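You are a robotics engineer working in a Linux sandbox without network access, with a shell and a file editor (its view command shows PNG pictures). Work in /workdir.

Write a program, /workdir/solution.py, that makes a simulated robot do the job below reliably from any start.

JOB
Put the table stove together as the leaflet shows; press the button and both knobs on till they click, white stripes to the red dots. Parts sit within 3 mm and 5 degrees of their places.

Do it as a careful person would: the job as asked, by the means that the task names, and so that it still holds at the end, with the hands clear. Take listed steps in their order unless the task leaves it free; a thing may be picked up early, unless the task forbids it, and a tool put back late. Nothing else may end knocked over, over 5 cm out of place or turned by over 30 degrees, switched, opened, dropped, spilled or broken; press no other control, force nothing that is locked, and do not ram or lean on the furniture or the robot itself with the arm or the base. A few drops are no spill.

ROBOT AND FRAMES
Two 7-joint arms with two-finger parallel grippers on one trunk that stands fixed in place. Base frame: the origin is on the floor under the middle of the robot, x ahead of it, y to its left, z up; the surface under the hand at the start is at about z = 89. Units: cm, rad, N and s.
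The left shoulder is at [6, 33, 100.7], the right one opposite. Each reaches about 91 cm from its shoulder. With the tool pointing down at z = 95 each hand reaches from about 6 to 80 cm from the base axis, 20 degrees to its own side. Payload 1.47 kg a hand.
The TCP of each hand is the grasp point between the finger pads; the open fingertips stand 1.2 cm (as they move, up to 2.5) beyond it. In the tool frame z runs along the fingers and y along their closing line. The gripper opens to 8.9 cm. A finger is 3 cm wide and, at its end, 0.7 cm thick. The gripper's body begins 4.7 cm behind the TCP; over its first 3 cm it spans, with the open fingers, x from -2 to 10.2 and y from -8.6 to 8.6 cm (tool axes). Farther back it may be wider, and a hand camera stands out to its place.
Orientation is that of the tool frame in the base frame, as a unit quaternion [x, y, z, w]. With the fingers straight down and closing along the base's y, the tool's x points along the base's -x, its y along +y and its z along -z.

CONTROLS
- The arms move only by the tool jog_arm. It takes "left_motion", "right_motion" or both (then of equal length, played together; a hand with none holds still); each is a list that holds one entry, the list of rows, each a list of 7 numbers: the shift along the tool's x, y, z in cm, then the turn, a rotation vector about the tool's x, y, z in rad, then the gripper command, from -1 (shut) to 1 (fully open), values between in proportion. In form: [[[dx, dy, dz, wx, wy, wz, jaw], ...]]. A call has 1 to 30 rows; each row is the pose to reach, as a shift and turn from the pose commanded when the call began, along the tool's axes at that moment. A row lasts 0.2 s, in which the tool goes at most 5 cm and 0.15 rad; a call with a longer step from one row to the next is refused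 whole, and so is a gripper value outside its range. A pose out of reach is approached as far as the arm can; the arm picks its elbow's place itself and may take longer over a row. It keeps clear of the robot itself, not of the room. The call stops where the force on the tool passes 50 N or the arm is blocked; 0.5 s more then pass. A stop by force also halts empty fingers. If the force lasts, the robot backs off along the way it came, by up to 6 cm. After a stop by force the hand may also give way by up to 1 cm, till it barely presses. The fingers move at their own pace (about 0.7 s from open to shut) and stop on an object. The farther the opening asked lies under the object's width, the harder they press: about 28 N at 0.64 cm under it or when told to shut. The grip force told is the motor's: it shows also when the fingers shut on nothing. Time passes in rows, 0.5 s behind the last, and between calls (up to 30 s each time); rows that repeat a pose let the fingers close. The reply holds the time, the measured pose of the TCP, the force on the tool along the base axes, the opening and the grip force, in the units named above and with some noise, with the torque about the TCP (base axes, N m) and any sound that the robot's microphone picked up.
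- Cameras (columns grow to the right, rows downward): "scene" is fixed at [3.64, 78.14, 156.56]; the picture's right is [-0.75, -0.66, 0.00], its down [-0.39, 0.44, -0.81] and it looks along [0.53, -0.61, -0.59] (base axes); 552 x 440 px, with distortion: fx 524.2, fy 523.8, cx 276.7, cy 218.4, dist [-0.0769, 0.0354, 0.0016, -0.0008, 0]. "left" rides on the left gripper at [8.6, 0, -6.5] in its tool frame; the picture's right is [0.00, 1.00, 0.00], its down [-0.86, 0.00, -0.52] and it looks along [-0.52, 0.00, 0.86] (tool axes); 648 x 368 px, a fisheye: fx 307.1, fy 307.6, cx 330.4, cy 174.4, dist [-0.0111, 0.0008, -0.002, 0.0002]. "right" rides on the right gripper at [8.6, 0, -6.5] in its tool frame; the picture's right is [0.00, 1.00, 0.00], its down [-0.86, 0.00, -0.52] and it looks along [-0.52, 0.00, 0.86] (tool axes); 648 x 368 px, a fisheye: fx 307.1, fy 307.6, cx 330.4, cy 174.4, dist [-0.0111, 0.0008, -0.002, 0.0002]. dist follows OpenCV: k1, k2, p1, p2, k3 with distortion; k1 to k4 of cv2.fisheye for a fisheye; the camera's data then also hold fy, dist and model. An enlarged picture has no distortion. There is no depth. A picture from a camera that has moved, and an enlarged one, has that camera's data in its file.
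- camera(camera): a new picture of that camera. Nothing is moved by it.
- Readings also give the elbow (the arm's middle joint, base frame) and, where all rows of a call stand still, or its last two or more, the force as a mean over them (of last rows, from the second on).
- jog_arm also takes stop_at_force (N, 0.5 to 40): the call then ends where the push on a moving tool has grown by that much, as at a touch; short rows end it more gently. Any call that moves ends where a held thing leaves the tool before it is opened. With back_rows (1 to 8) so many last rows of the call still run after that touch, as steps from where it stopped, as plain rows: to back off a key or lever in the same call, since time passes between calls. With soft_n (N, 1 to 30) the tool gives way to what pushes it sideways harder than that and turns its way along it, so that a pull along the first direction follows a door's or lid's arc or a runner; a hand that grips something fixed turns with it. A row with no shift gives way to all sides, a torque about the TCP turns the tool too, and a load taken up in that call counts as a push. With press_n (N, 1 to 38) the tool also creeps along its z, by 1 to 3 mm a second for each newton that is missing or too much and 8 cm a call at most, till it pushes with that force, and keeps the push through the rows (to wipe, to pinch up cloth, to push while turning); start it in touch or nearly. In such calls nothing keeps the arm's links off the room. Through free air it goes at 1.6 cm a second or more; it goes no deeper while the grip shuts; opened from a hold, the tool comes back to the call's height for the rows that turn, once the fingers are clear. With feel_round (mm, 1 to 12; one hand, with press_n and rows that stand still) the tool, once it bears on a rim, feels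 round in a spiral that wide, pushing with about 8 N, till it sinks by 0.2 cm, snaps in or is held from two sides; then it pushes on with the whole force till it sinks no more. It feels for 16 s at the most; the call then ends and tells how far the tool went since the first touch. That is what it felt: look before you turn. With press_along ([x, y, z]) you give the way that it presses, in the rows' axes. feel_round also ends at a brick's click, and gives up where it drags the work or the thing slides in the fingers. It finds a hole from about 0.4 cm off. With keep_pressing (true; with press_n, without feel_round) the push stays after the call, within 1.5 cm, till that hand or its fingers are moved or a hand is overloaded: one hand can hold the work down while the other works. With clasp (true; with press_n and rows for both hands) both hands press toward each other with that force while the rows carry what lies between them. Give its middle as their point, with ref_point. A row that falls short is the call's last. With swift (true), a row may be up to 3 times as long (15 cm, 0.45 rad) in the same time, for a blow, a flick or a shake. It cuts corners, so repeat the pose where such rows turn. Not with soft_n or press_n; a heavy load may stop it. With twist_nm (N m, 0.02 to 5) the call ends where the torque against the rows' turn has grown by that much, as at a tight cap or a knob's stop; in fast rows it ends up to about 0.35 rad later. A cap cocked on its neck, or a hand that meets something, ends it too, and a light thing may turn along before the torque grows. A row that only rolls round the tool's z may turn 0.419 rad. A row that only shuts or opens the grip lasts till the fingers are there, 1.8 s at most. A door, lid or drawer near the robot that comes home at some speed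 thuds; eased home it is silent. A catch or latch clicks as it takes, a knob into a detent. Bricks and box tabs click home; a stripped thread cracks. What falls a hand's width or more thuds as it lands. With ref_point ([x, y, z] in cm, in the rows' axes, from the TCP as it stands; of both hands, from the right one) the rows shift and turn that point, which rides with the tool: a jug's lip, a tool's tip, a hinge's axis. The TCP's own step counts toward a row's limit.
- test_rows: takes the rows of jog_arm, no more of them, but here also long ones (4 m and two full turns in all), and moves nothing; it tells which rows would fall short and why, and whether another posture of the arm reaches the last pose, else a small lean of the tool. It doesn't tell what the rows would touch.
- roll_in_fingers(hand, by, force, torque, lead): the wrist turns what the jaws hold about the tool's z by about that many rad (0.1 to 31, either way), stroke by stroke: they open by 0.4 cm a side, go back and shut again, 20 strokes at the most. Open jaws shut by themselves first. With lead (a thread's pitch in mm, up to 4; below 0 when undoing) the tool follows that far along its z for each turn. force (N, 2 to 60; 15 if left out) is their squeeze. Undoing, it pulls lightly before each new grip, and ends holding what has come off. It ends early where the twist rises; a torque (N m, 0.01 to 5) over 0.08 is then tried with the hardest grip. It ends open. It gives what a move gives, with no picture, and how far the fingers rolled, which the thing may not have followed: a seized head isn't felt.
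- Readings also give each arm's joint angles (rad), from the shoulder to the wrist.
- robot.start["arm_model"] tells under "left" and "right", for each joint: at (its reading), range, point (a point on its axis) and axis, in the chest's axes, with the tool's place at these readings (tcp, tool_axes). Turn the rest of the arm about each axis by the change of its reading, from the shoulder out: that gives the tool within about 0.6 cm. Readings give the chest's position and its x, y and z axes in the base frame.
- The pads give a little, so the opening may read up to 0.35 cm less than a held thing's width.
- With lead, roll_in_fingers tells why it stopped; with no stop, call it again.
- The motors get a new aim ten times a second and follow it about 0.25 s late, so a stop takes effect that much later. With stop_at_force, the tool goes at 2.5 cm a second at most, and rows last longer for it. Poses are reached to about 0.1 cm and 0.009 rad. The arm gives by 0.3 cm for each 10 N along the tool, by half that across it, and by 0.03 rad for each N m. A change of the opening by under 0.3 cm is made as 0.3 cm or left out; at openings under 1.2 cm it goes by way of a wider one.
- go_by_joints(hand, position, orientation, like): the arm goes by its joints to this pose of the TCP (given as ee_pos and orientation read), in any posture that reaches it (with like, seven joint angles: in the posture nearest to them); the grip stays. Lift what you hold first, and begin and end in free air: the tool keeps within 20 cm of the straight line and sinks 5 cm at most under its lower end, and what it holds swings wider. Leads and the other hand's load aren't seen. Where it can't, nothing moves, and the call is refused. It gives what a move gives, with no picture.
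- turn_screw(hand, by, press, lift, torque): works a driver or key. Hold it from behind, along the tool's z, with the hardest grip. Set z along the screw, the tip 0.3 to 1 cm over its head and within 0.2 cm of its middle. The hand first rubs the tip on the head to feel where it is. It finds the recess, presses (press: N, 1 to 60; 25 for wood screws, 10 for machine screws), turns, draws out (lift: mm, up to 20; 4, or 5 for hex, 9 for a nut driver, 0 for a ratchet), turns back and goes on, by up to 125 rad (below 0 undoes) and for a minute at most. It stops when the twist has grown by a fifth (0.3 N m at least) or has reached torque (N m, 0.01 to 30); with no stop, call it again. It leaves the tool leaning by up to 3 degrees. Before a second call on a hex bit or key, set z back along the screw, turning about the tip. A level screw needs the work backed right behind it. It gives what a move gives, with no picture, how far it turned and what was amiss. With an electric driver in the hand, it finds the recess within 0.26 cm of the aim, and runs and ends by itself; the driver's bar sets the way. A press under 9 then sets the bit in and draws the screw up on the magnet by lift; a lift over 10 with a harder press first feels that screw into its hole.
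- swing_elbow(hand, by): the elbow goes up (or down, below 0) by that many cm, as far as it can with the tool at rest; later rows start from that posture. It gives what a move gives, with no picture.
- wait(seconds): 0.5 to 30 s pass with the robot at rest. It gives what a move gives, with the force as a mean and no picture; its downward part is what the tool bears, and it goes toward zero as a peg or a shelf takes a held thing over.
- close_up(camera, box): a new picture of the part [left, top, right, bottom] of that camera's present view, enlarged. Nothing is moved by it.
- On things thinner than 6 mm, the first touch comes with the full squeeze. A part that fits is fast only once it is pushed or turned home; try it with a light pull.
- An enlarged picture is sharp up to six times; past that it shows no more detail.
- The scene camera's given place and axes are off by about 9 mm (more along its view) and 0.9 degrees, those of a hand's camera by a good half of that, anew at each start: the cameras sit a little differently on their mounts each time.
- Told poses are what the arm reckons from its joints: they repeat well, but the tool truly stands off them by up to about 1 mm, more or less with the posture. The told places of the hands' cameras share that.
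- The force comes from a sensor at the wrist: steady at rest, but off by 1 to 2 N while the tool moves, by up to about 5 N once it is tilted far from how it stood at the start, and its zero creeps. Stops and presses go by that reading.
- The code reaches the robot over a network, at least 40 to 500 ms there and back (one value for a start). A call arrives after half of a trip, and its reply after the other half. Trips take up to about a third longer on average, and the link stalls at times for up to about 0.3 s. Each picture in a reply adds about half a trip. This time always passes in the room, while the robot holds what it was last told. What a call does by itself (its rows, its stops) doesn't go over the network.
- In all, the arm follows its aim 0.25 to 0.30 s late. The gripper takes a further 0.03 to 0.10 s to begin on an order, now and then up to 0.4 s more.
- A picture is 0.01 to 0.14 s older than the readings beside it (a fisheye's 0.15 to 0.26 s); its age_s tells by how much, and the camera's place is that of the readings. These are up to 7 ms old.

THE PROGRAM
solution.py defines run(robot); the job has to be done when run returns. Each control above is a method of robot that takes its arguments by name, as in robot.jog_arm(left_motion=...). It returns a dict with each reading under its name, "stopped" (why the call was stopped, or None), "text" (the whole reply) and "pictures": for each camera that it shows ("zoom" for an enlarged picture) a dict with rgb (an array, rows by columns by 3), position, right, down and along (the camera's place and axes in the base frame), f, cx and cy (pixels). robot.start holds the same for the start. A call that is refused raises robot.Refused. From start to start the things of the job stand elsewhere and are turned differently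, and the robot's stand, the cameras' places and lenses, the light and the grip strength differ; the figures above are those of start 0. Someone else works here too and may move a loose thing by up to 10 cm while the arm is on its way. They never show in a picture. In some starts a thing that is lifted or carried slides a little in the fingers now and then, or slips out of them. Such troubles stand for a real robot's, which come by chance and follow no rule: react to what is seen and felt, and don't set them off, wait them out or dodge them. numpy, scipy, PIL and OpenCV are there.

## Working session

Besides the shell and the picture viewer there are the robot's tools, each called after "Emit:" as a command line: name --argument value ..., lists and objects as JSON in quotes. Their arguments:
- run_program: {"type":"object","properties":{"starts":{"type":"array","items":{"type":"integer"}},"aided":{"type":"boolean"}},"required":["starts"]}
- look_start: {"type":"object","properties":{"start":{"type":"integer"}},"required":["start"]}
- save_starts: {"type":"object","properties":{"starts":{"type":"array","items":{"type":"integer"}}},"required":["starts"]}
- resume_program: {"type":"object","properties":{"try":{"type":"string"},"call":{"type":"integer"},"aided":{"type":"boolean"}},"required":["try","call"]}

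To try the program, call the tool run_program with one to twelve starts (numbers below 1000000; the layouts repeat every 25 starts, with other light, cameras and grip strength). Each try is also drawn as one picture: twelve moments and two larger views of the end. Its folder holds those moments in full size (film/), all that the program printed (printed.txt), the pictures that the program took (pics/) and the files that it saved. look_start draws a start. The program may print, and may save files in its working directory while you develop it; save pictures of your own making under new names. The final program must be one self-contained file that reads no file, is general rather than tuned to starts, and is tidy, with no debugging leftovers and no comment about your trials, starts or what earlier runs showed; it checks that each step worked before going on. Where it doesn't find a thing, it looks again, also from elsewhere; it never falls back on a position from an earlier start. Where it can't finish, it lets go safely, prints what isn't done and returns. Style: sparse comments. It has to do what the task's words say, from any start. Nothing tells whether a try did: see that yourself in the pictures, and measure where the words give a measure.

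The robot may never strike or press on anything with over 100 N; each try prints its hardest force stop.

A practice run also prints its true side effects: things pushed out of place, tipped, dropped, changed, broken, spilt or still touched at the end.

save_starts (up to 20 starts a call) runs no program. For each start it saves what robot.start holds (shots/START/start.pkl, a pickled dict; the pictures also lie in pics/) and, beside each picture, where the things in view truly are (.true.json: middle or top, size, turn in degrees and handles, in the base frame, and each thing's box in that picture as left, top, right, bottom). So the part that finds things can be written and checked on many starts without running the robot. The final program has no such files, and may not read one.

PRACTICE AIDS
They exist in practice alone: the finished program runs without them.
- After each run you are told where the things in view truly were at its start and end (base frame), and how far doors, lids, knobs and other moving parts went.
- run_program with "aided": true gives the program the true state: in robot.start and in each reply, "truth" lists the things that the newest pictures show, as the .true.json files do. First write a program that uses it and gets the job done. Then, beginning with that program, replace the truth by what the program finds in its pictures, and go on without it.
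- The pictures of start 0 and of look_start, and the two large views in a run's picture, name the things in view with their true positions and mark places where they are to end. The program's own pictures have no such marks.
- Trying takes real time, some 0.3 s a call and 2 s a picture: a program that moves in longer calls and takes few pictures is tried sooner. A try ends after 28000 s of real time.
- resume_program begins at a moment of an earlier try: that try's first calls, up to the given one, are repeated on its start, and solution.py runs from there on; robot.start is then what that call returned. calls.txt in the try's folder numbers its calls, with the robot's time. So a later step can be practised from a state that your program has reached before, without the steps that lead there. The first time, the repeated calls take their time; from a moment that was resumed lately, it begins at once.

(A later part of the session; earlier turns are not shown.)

```bash
cd /workdir && ls && wc -l src/*.py && cat build.sh final.sh faulty.sh
```

```text
build.sh
faulty.sh
final.sh
pics
runs
shots
solution.py
src
src_v1
src_v2
src_v3
src_v4
src_v5
start0
tmp
   11 src/a_head.py
   99 src/b_geom.py
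   60 src/c_vision.py
  132 src/d_fit.py
  140 src/e_models.py
  106 src/f_search.py
  215 src/g_hand.py
  606 src/h_job.py
  119 src/z_dev.py
 1488 total
#!/bin/sh
cd /workdir; cat src/*.py > solution.py; python3 -c "import ast;ast.parse(open('solution.py').read())"; python3 -m pyflakes solution.py 2>/dev/null; wc -l solution.py
#!/bin/sh
cd /workdir; cat src/[a-h]_*.py | grep -v '^ *note(' > solution.py; python3 -c "import ast;ast.parse(open('solution.py').read())"; python3 -m pyflakes solution.py; wc -l solution.py; grep -n 'note(' solution.py; awk 'length>120{print FILENAME": "FNR}' solution.py
#!/bin/sh
cd /workdir; ./build.sh; sed "s/MODE/'$1'/" tmp/faults.py >> solution.py
```

```bash
cd /workdir && cat src/h_job.py
```

```text
# ---------------------------------------------------------------- the job


class Step:
    """A part's place in the stove's axes, how high over it the part enters, whether it clicks on,
    and the side on which it is sought first (0: that of its seat)."""

    def __init__(self, kind, place, entry=0.0, clicks=False, tray=0):
        self.kind, self.seat, self.entry, self.clicks, self.tray = kind, upright(*place), entry, clicks, tray
        self.name = f"{kind.name} on the stove's {'left' if place[1] > 0 else 'right'}"


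def leaflet_steps():
    # A knob slips over its keyed shaft best when it is aimed a hair toward the front.
    knob_x = CONTROLS_X - 0.06
    return ([Step(TUBE, (0, y, 0), 1.2) for y in BURNER_YS]
            + [Step(crown, (0, y, 0), 1.2, tray=side) for crown, y, side in zip(CROWNS, BURNER_YS, (1, -1))]
            + [Step(lid, (0, y, 2.4), 0.6, tray=side) for lid, y, side in zip(LIDS, BURNER_YS, (1, -1))]
            + [Step(GRATE, (0, y, 0), 0.6) for y in BURNER_YS]
            + [Step(KNOB, (knob_x, y, 0), 0.8, clicks=True) for y in SHAFT_YS]
            + [Step(BUTTON, (CONTROLS_X, BUTTON_Y, 0), 0.8, clicks=True, tray=-1)])


def grips(kind, pitch):
    """Poses of the tool in the part's axes; a leaning hand takes it near the pads' low corner."""
    slide = kind.slide if isinstance(kind, Fallen) else min(0.6, 2 * pitch)
    edge = (-kind.offset, 0, kind.tip + 1.5 * math.tan(abs(pitch)) - slide * math.tan(pitch))
    grip = tool_pose(edge, math.pi, pitch) @ rigid(shift=(slide, 0, -fingertip(kind.width)))
    return [grip, upright(0, 0, 0, math.pi) @ grip] if kind is KNOB else [grip]


def thumbs(kind):
    """Poses, in the part's axes, in which the shut fingers touch its top: flat, or leaning on their low corner."""
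    return [tool_pose((0, 0, kind.height), math.pi, pitch) @ rigid(shift=(1.3 * bool(pitch), 0, -fingertip(0)))
            for pitch in (0, 0.2, 0.4, 0.6, 0.8)]


class Plan:
    """Which hand takes a part, how, where the part lies, and which way round it goes on its seat."""

    def __init__(self, step, hand, grip, part, turn, cost):
        self.step, self.kind, self.hand, self.grip, self.part, self.turn = step, step.kind, hand, grip, part, turn
        self.cost, self.held = cost, None

    @property
    def pick(self):
        return self.part @ self.grip

    @property
    def carried(self):
        return self.hand.eye @ self.held

    def tool_for(self, pose):
        return pose @ inv(self.carried) @ self.hand.pose


class Job:
    # Where to look for parts: spots ahead and to the side of the stove's middle, and the wrist's turn.
    # At a turn below 0 the camera faces away from the window, whose glare greys the black parts.
    LOOKOUTS = (-1.5, 33.5, -1.5), (-8.5, 33.5, 0.0), (-15.5, 12, -1.5), (0, 8, -1.5), (-1.5, 33.5, 1.5), (0, 8, 0.8)
    # Views of the stove that calibrate a hand's camera: spot, height, wrist's turn, pitch.
    CALIBRATION = ((-5, 6, 15, -1.8, 0.0), (-5, 8, 9, -0.7, 0.35), (-3, 9, 7, 0.0, 0.2),
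                   (-7, 5, 12, 0.6, 0.1), (-4, 7, 12, 1.8, 0.15))
    # Bare spots on the stove's top where a part may be put down, to be taken anew.
    RELAYS = (-12.4, -13.5, 0.0), (-10.5, 0.0, 0.0), (0.0, 0.0, 0.0)
    # How far to the side of the stove the wrist and the hand's camera may go without nearing a wall.
    ROOM, OUTERMOST = 54, ((0, 0, -28), (6, 0, -6))
    # Ways in which a part may have moved in the fingers: across, along, and tipping.
    SLIDES = (0, 0, 0), (0, -0.1, 0.1), (0, -0.4, 0), (0.4, 0, 0), (-0.4, 0, 0)

    def __init__(self, robot):
        self.hands = {hand.side: hand for hand in (Hand(robot, "left"), Hand(robot, "right"))}
        self.busy, self.stove = self.hands[1], upright(60, 0, STOVE_Z)
        self.todo, self.done, self.doubtful = leaflet_steps(), [], []
        self.loose, self.failed_grips, self.last_seen = [], [], None

    # -- the room

    @property
    def top(self):
        return self.stove[2, 3]

    @property
    def free_height(self):
        return self.top + GRATE.height + 4.5

    @property
    def middle(self):
        return apply(self.stove, STOVE_BODY[:, :2].mean(0).tolist() + [0])

    @property
    def faces_robot(self):
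        return self.stove[0, 0] > 0.9

    def over_stove(self, pose, margin=0.0):
        place, corners = (inv(self.stove) @ pose)[:2, 3], STOVE_BODY[:, :2]
        return bool(np.all((place > corners.min(0) - margin) & (place < corners.max(0) + margin)))

    def carry_height(self, step, start):
        """As low as will clear what is on; where they can, the controls pass in front of the burners."""
        around = (step.clicks and self.faces_robot) or not self.over_stove(self.seat(step))
        passed = [s for s in self.done if s.clicks or not around or self.over_stove(start)]
        return self.top + 1.2 + max([1.2] + [s.seat[2, 3] + s.kind.height for s in passed])

    def seat(self, step):
        return self.stove @ step.seat

    def body(self):
        return [apply(self.stove, STOVE_BODY)]

    def mounted(self):
        return [solid for step in self.done for solid in step.kind.shape.placed(self.seat(step))]

    def is_mounted(self, kind, pose):
        return any(apart(pose, self.seat(step)) < 2 for step in self.done if step.kind is kind)

    def obstacles(self, beside):
        """The upper rims of all that stands around, but for what is at that pose."""
        things = [(step.kind, self.seat(step)) for step in self.done] + self.loose
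        return ([apply(self.stove, top_rims([STOVE_BODY]))]
                + [apply(pose, kind.rims) for kind, pose in things if 1.5 < apart(pose, beside) < 25])

    def move(self, hand, goal, height=None, step=4.0):
        if not hand.travel(goal, self.free_height if height is None else height, step):
            raise Trouble(f"the {hand.name} hand stopped short: {hand.state['stopped'] or 'out of reach'}")

    def rest(self, hand):
        return tool_pose((46, self.stove[1, 3] + 40 * hand.side, self.top + 17), hand.side * 2.6)

    def use(self, hand, where):
        """Clears the other hand out of the way of work at that pose."""
        other, self.busy = self.hands[-hand.side], hand
        rest = self.rest(other)
        back = tool_pose((28, np.clip(rest[1, 3], -33, 33), self.top + 27), other.side * 2.6)
        if apart(other.aim, back) > 3:
            if apart(other.aim, rest) > 3:
                self.move(other, rest)
            if apart(where, rest) < 25:
                if apart(hand.aim, rest) < 32:
                    self.move(hand, self.rest(hand))
                self.move(other, back)
        return hand

    # -- the stove and the cameras

    def find_stove(self, views):
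        def best_in(views):
            return best_of([f for view in views for f in search(view, STOVE, STOVE_Z, (60, 0), (25, 32), 3)
                            if f.shown > 0.5])

        found = best_in(views)
        for side, y, turn in ((1, 12, -1.5), (-1, -8, 1.5), (1, 5, 0), (-1, -5, 0)):
            if found.score < 0.8:
                hand = self.use(self.hands[side], self.stove)
                self.move(hand, hand.above((55, y, STOVE_Z), 20, turn))
                found = best_of([found, best_in([hand.look()])])
        if found.score < 0.65:
            raise Trouble("the stove was not found")
        self.stove = upright(*found.pose[:2, 3], STOVE_Z, yaw_of(found.pose))

    def calibrate(self, hand):
        """Finds how the camera sits on the hand, and where the stove is, from several views of it."""
        seen = []
        for x, y, height, turn, pitch in self.CALIBRATION:
            spot = self.stove[:3, 3] + (x, hand.side * y, 0)
            self.move(self.use(hand, self.stove), hand.above(spot, height, hand.side * turn, pitch))
            view = hand.zoom(spot, 12)
            found = best_of([fit([view], STOVE.shape, f.pose, [1, 1, 1, 0.05, 0.05, 0.05], reach=0.4)
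                             for f in search(view, STOVE, self.top, self.stove[:2, 3], (3, 3), 2)])
            if found.score > 0.7:
                seen.append((view, found))
        if len(seen) < 3:
            raise Trouble(f"the {hand.name} camera does not see the stove well")
        self.stove = upright(*self.stove[:3, 3], yaw_of(best_of(found for _, found in seen).pose))

        def misfit(x):
            stove = self.stove @ upright(*x[6:])
            gaps = [x[:6] / [1, 1, 1, 0.02, 0.02, 0.02], [(stove[2, 3] - STOVE_Z) / 0.05]]
            for view, found in seen:
                lever = np.eye(6)
                lever[:3, 3:] = np.cross(np.eye(3), apply(inv(found.pose), view.eye))
                cov = found.cov + lever @ np.diag([0.03 ** 2] * 3 + [0.001 ** 2] * 3) @ lever.T
                gap = six_of(inv(found.pose) @ view.pose @ inv(view.told @ twist(x[:6])) @ stove)
                gaps.append(np.linalg.solve(np.linalg.cholesky(cov), gap))
            return np.concatenate(gaps)

        x = least_squares(misfit, np.zeros(10), loss="soft_l1", f_scale=2.0).x
        note("calibrated", hand, seen, misfit(x), x)
        if np.sqrt(np.mean(misfit(x) ** 2)) > 4:
            raise Trouble(f"the views of the {hand.name} camera do not agree")
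        hand.mount, self.stove = x[:6], self.stove @ upright(*x[6:])

    def prepare(self):
        for views in ([hand.lens for hand in self.hands.values()], [], []):
            try:
                self.find_stove(views)
                for side in (-1, 1):
                    self.calibrate(self.hands[side])
                return
            except Trouble as trouble:
                print(trouble)
        raise Trouble("the stove could not be measured")

    def sight_stove(self, plan):
        """Takes the stove's place anew, as this hand's camera sees it from over the seat."""
        seat = self.seat(plan.step)
        covers = self.mounted() + plan.kind.shape.placed(plan.carried)
        view = plan.hand.zoom(seat[:3, 3], 12).covered(covers)
        found = fit([view], STOVE.shape, self.stove, [0.15, 0.15, 0.05, 0.002, 0.002, 0.005], 0.4, seat)
        note("stove", plan.step, view, self.stove, found)
        if found.score > 0.7:
            self.stove = level(found.pose @ plan.step.seat) @ inv(plan.step.seat)
            return True
        found = best_of(search(plan.hand.look().covered(covers), STOVE, self.top, self.stove[:2, 3], (11, 11), 3))
        if found.score < 0.7:
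            raise Trouble("the stove is not where it was")
        pose = min(found.pose, turned_about(found.pose), key=lambda way: angle_between(way, self.stove))
        self.stove = upright(*pose[:2, 3], self.top, yaw_of(pose))
        return False

    # -- finding and taking a part

    def lookouts(self, step):
        first = step.tray or math.copysign(1, self.seat(step)[1, 3] - self.middle[1])
        spots = [(x, side * y, turn) for side in (first, -first) for x, y, turn in self.LOOKOUTS]
        if self.last_seen is not None:
            spots.insert(0, (*(self.last_seen[:2, 3] - self.middle[:2]), -1.5))
        return spots

    def survey(self, step, forms, x, y, turn):
        """Looks round a spot, notes the loose parts there, and gives the fits of the step's part in these forms."""
        spot = upright(*(self.middle + (x, y, TRAY_Z - STOVE_Z)))
        hand = self.use(self.hands[1 if y > 0 else -1], spot)
        self.move(hand, hand.above(spot[:3, 3], 23 if abs(y) > 20 else 26, turn, back=6.5 * bool(turn)))
        view, fits = hand.look(), []
        for kind in dict.fromkeys([s.kind for s in self.todo] + forms):
            for found in search(view.covered(self.body()), kind, spot[2, 3] - 0.1, spot[:2, 3] + (5, 0), (30, 25)):
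                ahead = found.pose[0, 3] - self.middle[0]
                # The table ends in front; the leaflet, with its drawings of the parts, stands behind.
                if self.over_stove(found.pose) or ahead < -27 or (kind is not GRATE and ahead > 18):
                    continue
                if kind in forms:
                    fits.append(found)
                if found.score > 0.6 and not isinstance(kind, Fallen):
                    self.loose.append((kind, found.pose))
        if abs(y) < 26:
            view, half = view.covered(self.mounted()), np.ptp(self.body()[0], axis=0) / 2
            levels = self.top + np.unique([0, step.seat[2, 3], step.seat[2, 3] + step.entry])
            ways = [(step.kind, z) for z in levels] + [(form, self.top) for form in forms[1:]]
            fits += [f for kind, z in ways for f in search(view, kind, z, self.middle, half, 6)
                     if not self.is_mounted(step.kind, f.pose)]
        note("survey", view, fits)
        return sorted(fits, key=lambda f: -f.score)

    def best_turn(self, hand, kind, pose, grip, height, turns=None):
        """The best way round to hold the part at that pose: its cost and the turn."""
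        rims, best = self.obstacles(pose), (math.inf, None)
        points, firsts = np.vstack(rims), np.cumsum([0] + [len(rim) for rim in rims[:-1]])
        for turn in turns or kind.turns():
            tool = pose @ turn @ grip
            if hand.reaches(tool) and hand.reaches(raised_to(tool, height)):
                gaps = np.minimum.reduceat(gripper_gaps(tool, kind.width + 1.4, points), firsts)
                cost = 0.15 * abs(hand.angles(tool)[0]) + np.sum(3 * np.maximum(0, 1.3 - gaps) ** 2 + 5 * (gaps < 0.15))
                cost += 2 * max(0, np.abs(apply(tool, self.OUTERMOST)[:, 1] - self.middle[1]).max() - self.ROOM)
                cost += sum(2 * (tool[:3, 1] @ g[:3, 1]) ** 6 for g in self.failed_grips if apart(g, tool) < 3)
                if apart(hand.aim, tool) < 6:
                    cost += 0.3 * angle_between(hand.aim, tool)
                best = min(best, (cost, turn), key=lambda b: b[0])
        return best

    def plan(self, step, pose, hands):
        kind, best, least = step.kind, None, math.inf
        for hand in hands:
            across = apart(pose, self.rest(self.hands[-hand.side])) < 25
            for pitch in np.arange(0, kind.lean + 0.01, 0.05):
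                own = 3 * pitch + 0.3 * (hand is not self.busy) + 1.5 * across
                for grip in grips(kind, pitch) if own < least else ():
                    height = max(self.free_height, self.carry_height(step, pose) + grip[2, 3])
                    (cost, turn), (more, seat_turn) = (self.best_turn(hand, kind, at, grip, height)
                                                       for at in (pose, self.seat(step)))
                    if own + cost + more < least:
                        least = own + cost + more
                        best = Plan(step, hand, grip, pose @ turn, seat_turn, least)
        return best

    def relays(self, kind):
        def room(place, step):
            return np.hypot(*(apply(step.seat, step.kind.rims) - place)[:, :2].T).min() - kind.radius

        return [place for place in self.RELAYS if kind is not GRATE and all(room(place, s) > 0.5 for s in self.done)]
< truncated lines 293-295 >
...r round where it lies."""
        kind, local, places, ways = step.kind, inv(self.stove) @ pose, self.relays(step.kind), []
        if kind is KNOB:
            places += [(*local[:3, 3], yaw_of(local) + turn) for turn in (-2.0, -1.6, -1.2, 1.2, 1.6, 2.0)]
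        for halt in (Step(kind, place) for place in places):
            first, second = self.plan(halt, pose, hands), self.plan(step, self.seat(halt), self.hands.values())
            if first and second:
                ways.append((first.cost + second.cost, first))
        return min(ways, key=lambda way: way[0])[1] if ways else None

    def plan_tipping(self, kind, pose):
        """A move that tips a fallen part a quarter turn on, toward upright if it can, and leaves it on the stove."""
        plans, halts = [], [Step(kind, place) for place in self.relays(kind)]
        for hand, less, halt in itertools.product(self.hands.values(), (0, 0.15, 0.3), halts):
            grip, = grips(kind, kind.pitch + less)
            tipped = rigid(rot([0, kind.pitch + less - TIPPING_PITCH, 0])) @ upright(0, 0, -kind.hub)
            tipped = shifted(tipped, x=kind.width / 4, z=-apply(tipped, kind.shape.points)[:, 2].min())
            more, seat_turn = self.best_turn(hand, kind, self.seat(halt), tipped @ grip, self.free_height, TUBE.turns())
            for part, own in ((pose, 0), (turned_about(pose), 5)):
                cost, turn = self.best_turn(hand, kind, part, grip, self.free_height)
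                cost += more + own + 10 * less + 0.5 * (hand is not self.busy)
                if cost < 15:
                    plans.append(Plan(halt, hand, grip, part @ turn, seat_turn @ tipped, cost))
        return min(plans, key=lambda plan: plan.cost, default=None)

    def examine(self, step, pose):
        """Looks closely at a part, from above it and from where it will be taken. Gives a plan or None."""
        kind, views = step.kind, []

        def plan_for(hands):
            if kind is not step.kind:
                return self.plan_tipping(kind, pose)
            return self.plan(step, pose, hands) or self.plan_in_two(step, pose, hands)

        plan = plan_for(self.hands.values())
        for near in (False, True):
            if plan is None:
                return None
            hand = self.use(plan.hand, pose)
            if near:
                hand.set_opening(kind.width + 1.4)
                self.move(hand, shifted(plan.pick, z=kind.height - kind.tip + 2.5), self.passing_height(plan))
            else:
                back = plan.pick[:2, 0] * -4.5
                goal = raised_to(shifted(plan.pick, *back, 6 + kind.radius), self.free_height)
                self.move(hand, hand.within_reach(goal))
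            view = hand.zoom(apply(pose, kind.shape.middle), kind.radius + 2.0)
            views.append(view.covered(self.mounted() if self.over_stove(pose) else self.body()))
            kind, found = posture(views[-1], step.kind, pose)
            note("examine", kind, views[-1], found)
            strayed = found.score < 0.48 or apart(found.pose, pose) > (0.6 if near else 3)
            if strayed or self.is_mounted(step.kind, found.pose):
                self.failed_grips.append(plan.pick)
                return None
            if near:
                tilt = 0.03 * (tilt_of(found.pose) > 1e-4)
                found = fit(views, kind.shape, found.pose, [0.3, 0.3, 0.3, tilt, tilt, 0.1 * bool(kind.period)], 0.25)
                note("examined", kind, views, found)
            pose = found.pose
            plan = plan_for([hand])
        return plan

    def passing_height(self, plan):
        """How high the hand has to be to turn over the part."""
        return self.free_height if self.over_stove(plan.part, 4.5) else plan.pick[2, 3] + 6

    def seek(self, step):
        if self.last_seen is not None and self.over_stove(self.last_seen):
            plan = self.examine(step, upright(*self.last_seen[:2, 3], self.top))
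            if plan:
                return plan
            self.clear(self.busy)
        self.loose, tried = [], []
        for least in (0.6, 0.45):
            for lookout in self.lookouts(step):
                forms = [step.kind] + (step.kind.fallen if least < 0.5 or self.last_seen is not None else [])
                for _ in range(3):
                    poses = [f.pose for f in self.survey(step, forms, *lookout)
                             if f.score > least and sum(math.dist(f.pose[:3, 3], p[:3, 3]) < 2 for p in tried) < 2]
                    if not poses:
                        break
                    plan = self.examine(step, poses[0])
                    if plan:
                        return plan
                    tried.append(poses[0])
                    self.clear(self.busy)
        return None

    def take(self, plan):
        hand, kind = self.use(plan.hand, plan.part), plan.kind
        self.last_seen = plan.part
        hand.set_opening(kind.width + 1.4)
        self.move(hand, shifted(plan.pick, z=kind.height - kind.tip + 0.7), self.passing_height(plan))
        if not hand.go(plan.pick, 0.4, stop_at_force=5) and hand.pose[2, 3] > plan.pick[2, 3] + 0.2:
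            self.failed_grips.append(plan.pick)
            raise Trouble("the fingers met something")
        hand.set_opening(0)
        note("gripped", plan)
        if not hand.holds(kind):
            self.failed_grips.append(plan.pick)
            raise Trouble(f"the grip is {hand.opening:.1f} cm wide")
        plan.held = inv(hand.eye) @ plan.part

    def clear(self, hand):
        """Lifts the empty hand away and opens it."""
        hand.go(hand.within_reach(raised_to(hand.aim, self.free_height)))
        hand.set_opening(FULL_OPENING)

    # -- setting it in place

    def see_held(self, plan):
        """Finds how the part sits in the fingers now."""
        hand, kind = plan.hand, plan.kind
        if not hand.holds(kind):
            raise Trouble("the part slipped")
        view = hand.zoom(apply(plan.carried, kind.shape.middle), kind.radius + 1.0)
        pose, yaw = plan.carried, 0.02 * bool(kind.period)
        axes = pose @ upright(-kind.offset, 0, kind.tip + 0.7)
        found = fit([view], kind.shape, pose, [0.1, 0.1, 0.03, 0.01, 0.02, yaw], 0.15, axes)
        found.score += 0.08
        note("tight", found)
        if found.score < 0.9:
            starts = [axes @ twist([x, 0, z, 0, pitch, 0]) for x, z, pitch in self.SLIDES]
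            found = best_of([found] + [fit([view], kind.shape, start @ inv(axes) @ pose,
                                           [0.3, 0.1, 0.3, 0.01, 0.1, yaw], 0.35, start) for start in starts])
        note("held", hand, kind, view, pose, axes, found)
        if found.score < 0.4:
            raise Trouble("the part is not seen in the fingers")
        plan.held = inv(view.pose) @ found.pose

    def over_seat(self, plan, rise):
        return plan.tool_for(shifted(self.seat(plan.step) @ plan.turn, z=rise))

    def height_of(self, plan):
        return plan.carried[2, 3] - self.seat(plan.step)[2, 3]

    def draw_out(self, plan):
        """Slides a part that lies under a grate's bar out from there."""
        bars = [apply(pose, GRATE.rims) for kind, pose in self.loose if kind is GRATE]
        if bars and plan.kind is not GRATE:
            away = min(plan.part[:2, 3] - np.vstack(bars)[:, :2], key=np.linalg.norm)
            lack = plan.kind.radius + 0.4 - np.linalg.norm(away)
            if lack > 0:
                note("draw_out", lack, away)
                plan.hand.go(shifted(plan.hand.aim, *away * lack / np.linalg.norm(away), 0.2), 0.3, stop_at_force=5)

    def carry(self, plan):
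        hand, height = plan.hand, self.carry_height(plan.step, plan.part)
        self.draw_out(plan)
        self.move(hand, raised_to(hand.aim, height + hand.pose[2, 3] - plan.part[2, 3]), step=2.5)
        self.see_held(plan)
        lifted = plan.tool_for(raised_to(level(plan.carried), height))
        away = self.stove[:2, 0] if self.faces_robot else np.array([1.0, 0.0])
        behind = (plan.carried - self.seat(plan.step))[:2, 3] @ away
        if behind > (0.5 if plan.step.clicks else 3):
            self.move(hand, shifted(lifted, *away * -behind), lifted[2, 3], 2.5)
        self.move(hand, self.over_seat(plan, plan.step.entry + 1.2), lifted[2, 3], 2.5)

    def align(self, plan):
        hand = plan.hand
        for _ in range(5):
            self.see_held(plan)
            steady = not self.over_stove(self.seat(plan.step)) or self.sight_stove(plan)
            goal = self.over_seat(plan, plan.step.entry + 1.2)
            if steady and apart(goal, hand.pose) < 0.4 and angle_between(goal, hand.pose) < 0.04:
                return
            self.move(hand, goal, self.carry_height(plan.step, plan.carried) + plan.grip[2, 3], 2.5)
        raise Trouble("the part does not keep still in the fingers")

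    def lower(self, plan):
        """Lowers the part into its seat; tells whether it got there."""
        hand, step = plan.hand, plan.step
        entry, home = self.over_seat(plan, step.entry + 0.35), self.over_seat(plan, -0.15)
        hand.clicked = False
        hand.go(entry, 0.5)
        hand.settle(entry)
        hand.go(home, 0.15, stop_at_force=6)
        note("lowered", step, plan)
        if self.height_of(plan) > 0.3 and hand.holds(plan.kind):
            hand.press(12, feel_round=3)
            note("felt", step, plan)
        if not hand.holds(plan.kind):
            raise Trouble("the part slipped")
        return self.height_of(plan) < (0.5 if step.clicks else 0.3)

    def insert(self, plan):
        for _ in range(3):
            self.align(plan)
            if self.lower(plan):
                return
            self.move(plan.hand, self.over_seat(plan, plan.step.entry + 1.2), step=1.0)
        raise Trouble("the part does not go in")

    def tip_over(self, plan):
        hand = plan.hand
        self.move(hand, self.over_seat(plan, 1.5), self.free_height, 2.5)
        hand.go(self.over_seat(plan, -0.3), 0.2, stop_at_force=3)
        note("tipped", plan)

    def let_go(self, plan):
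        hand, kind = plan.hand, plan.kind
        hand.set_opening(max(kind.width + 1.4, hand.opening + 0.8))
        hand.go(shifted(hand.aim, z=kind.height - kind.tip + 2.5), 1.0)

    def abandon(self, plan):
        """Takes a part that is still in the fingers back to where it lay, and lets go."""
        hand = plan.hand
        if plan.held is not None and hand.opening > 0.3:
            height = self.carry_height(plan.step, self.stove) + plan.grip[2, 3] + 1
            hand.travel(shifted(plan.tool_for(plan.part), z=2), height, 2.5)
            hand.go(shifted(hand.aim, z=-2.6), 0.3, stop_at_force=4)
        if plan.held is not None:
            self.last_seen = plan.carried
        self.let_go(plan)

    def push_home(self, step):
        """Presses on a seated part with the tips of the shut fingers; tells whether it clicked."""
        seat = self.seat(step)
        ways = [(*self.best_turn(hand, BUTTON, seat, touch, self.free_height), touch, hand)
                for touch in thumbs(step.kind) for hand in self.hands.values()]
        _, turn, touch, hand = min(ways, key=lambda way: way[0] + 3 * (math.pi - tilt_of(way[2])))
        if turn is None:
            return False
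        self.move(self.use(hand, seat), shifted(seat @ turn @ touch, z=1.5))
        hand.set_opening(0)
        hand.clicked = False
        hand.go(seat @ turn @ touch, 0.2, stop_at_force=4)
        hand.press_till_click(38)
        note("thumbed", hand.name, hand.clicked, hand.pose[:3, 3] - (seat @ turn @ touch)[:3, 3], hand.reading("contact_force"))
        hand.go(shifted(hand.aim, z=3), 1.0)
        return hand.clicked

    def in_place(self, step):
        """Whether the part is seen on its seat, from where the hand let go or else from above."""
        hand, kind, seat = self.busy, step.kind, self.seat(step)
        hand.set_opening(FULL_OPENING)
        for turn in (None, -1.5, 0.5):
            if turn is not None:
                self.move(hand, hand.above(seat[:3, 3], 12, turn))
            view = hand.zoom(apply(seat, kind.shape.middle), kind.radius + 1.5)
            found = fit([view], kind.shape, seat, [0.1, 0.1, 0.1, 0.03, 0.03, 0.1 * bool(kind.period)], 0.3)
            note("check", step, view, seat, found)
            off = six_of(inv(seat) @ found.pose)
            if found.score > 0.45 and np.linalg.norm(off[:3]) < 0.3 and np.linalg.norm(off[3:]) < math.radians(5):
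                return True
        return False

    def put_on(self, plan):
        """Takes the part to the plan's seat and lets go; tells whether it is fast there."""
        try:
            self.take(plan)
            if isinstance(plan.kind, Fallen):
                self.tip_over(plan)
            else:
                self.carry(plan)
                self.insert(plan)
            fast = plan.step.clicks and plan.hand.press_on(plan.kind.push)
        except Trouble:
            note("trouble", self.busy)
            self.abandon(plan)
            raise
        self.let_go(plan)
        self.last_seen = self.seat(plan.step)
        return fast

    def do(self, step):
        """Puts a part on; tells whether it was then seen in its place and, if it clicks on, is fast."""
        self.failed_grips, self.last_seen, placed, fast = [], None, False, False
        for _ in range(9):
            try:
                plan = None if fast else self.seek(step)
                if plan is None:
                    break
                placed = False
                fast = self.put_on(plan)
                placed, heard = plan.step is step, plan.hand.clicked
                if placed:
                    if step.clicks and not (fast and heard):
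                        fast = self.push_home(step) or heard
                    if self.in_place(step):
                        return fast == step.clicks
            except Trouble as trouble:
                print(f"{step.name}: {trouble}")
                self.clear(self.busy)
        if not placed:
            raise Trouble(f"the {step.name} could not be put on")
        return False

    def assemble(self):
        self.prepare()
        while self.todo:
            note("step", self.todo[0])
            if not self.do(self.todo[0]):
                self.doubtful.append(self.todo[0])
            self.done.append(self.todo.pop(0))

    def withdraw(self):
        hand = self.busy
        self.clear(hand)
        hand.travel(hand.above(self.middle + (-5, 25 * hand.side, 0), 25, 1.5 * hand.side), self.free_height)


def run(robot):
    job = Job(robot)
    for stage in (job.assemble, job.withdraw):
        try:
            stage()
        except Trouble as trouble:
            print(f"Stopped: {trouble}")
    for step in job.doubtful:
        print(f"Put on, but not seen in its place or not heard to click: {step.name}")
    print("Not done: " + ", ".join(step.name for step in job.todo) if job.todo else "All parts are on.")
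```

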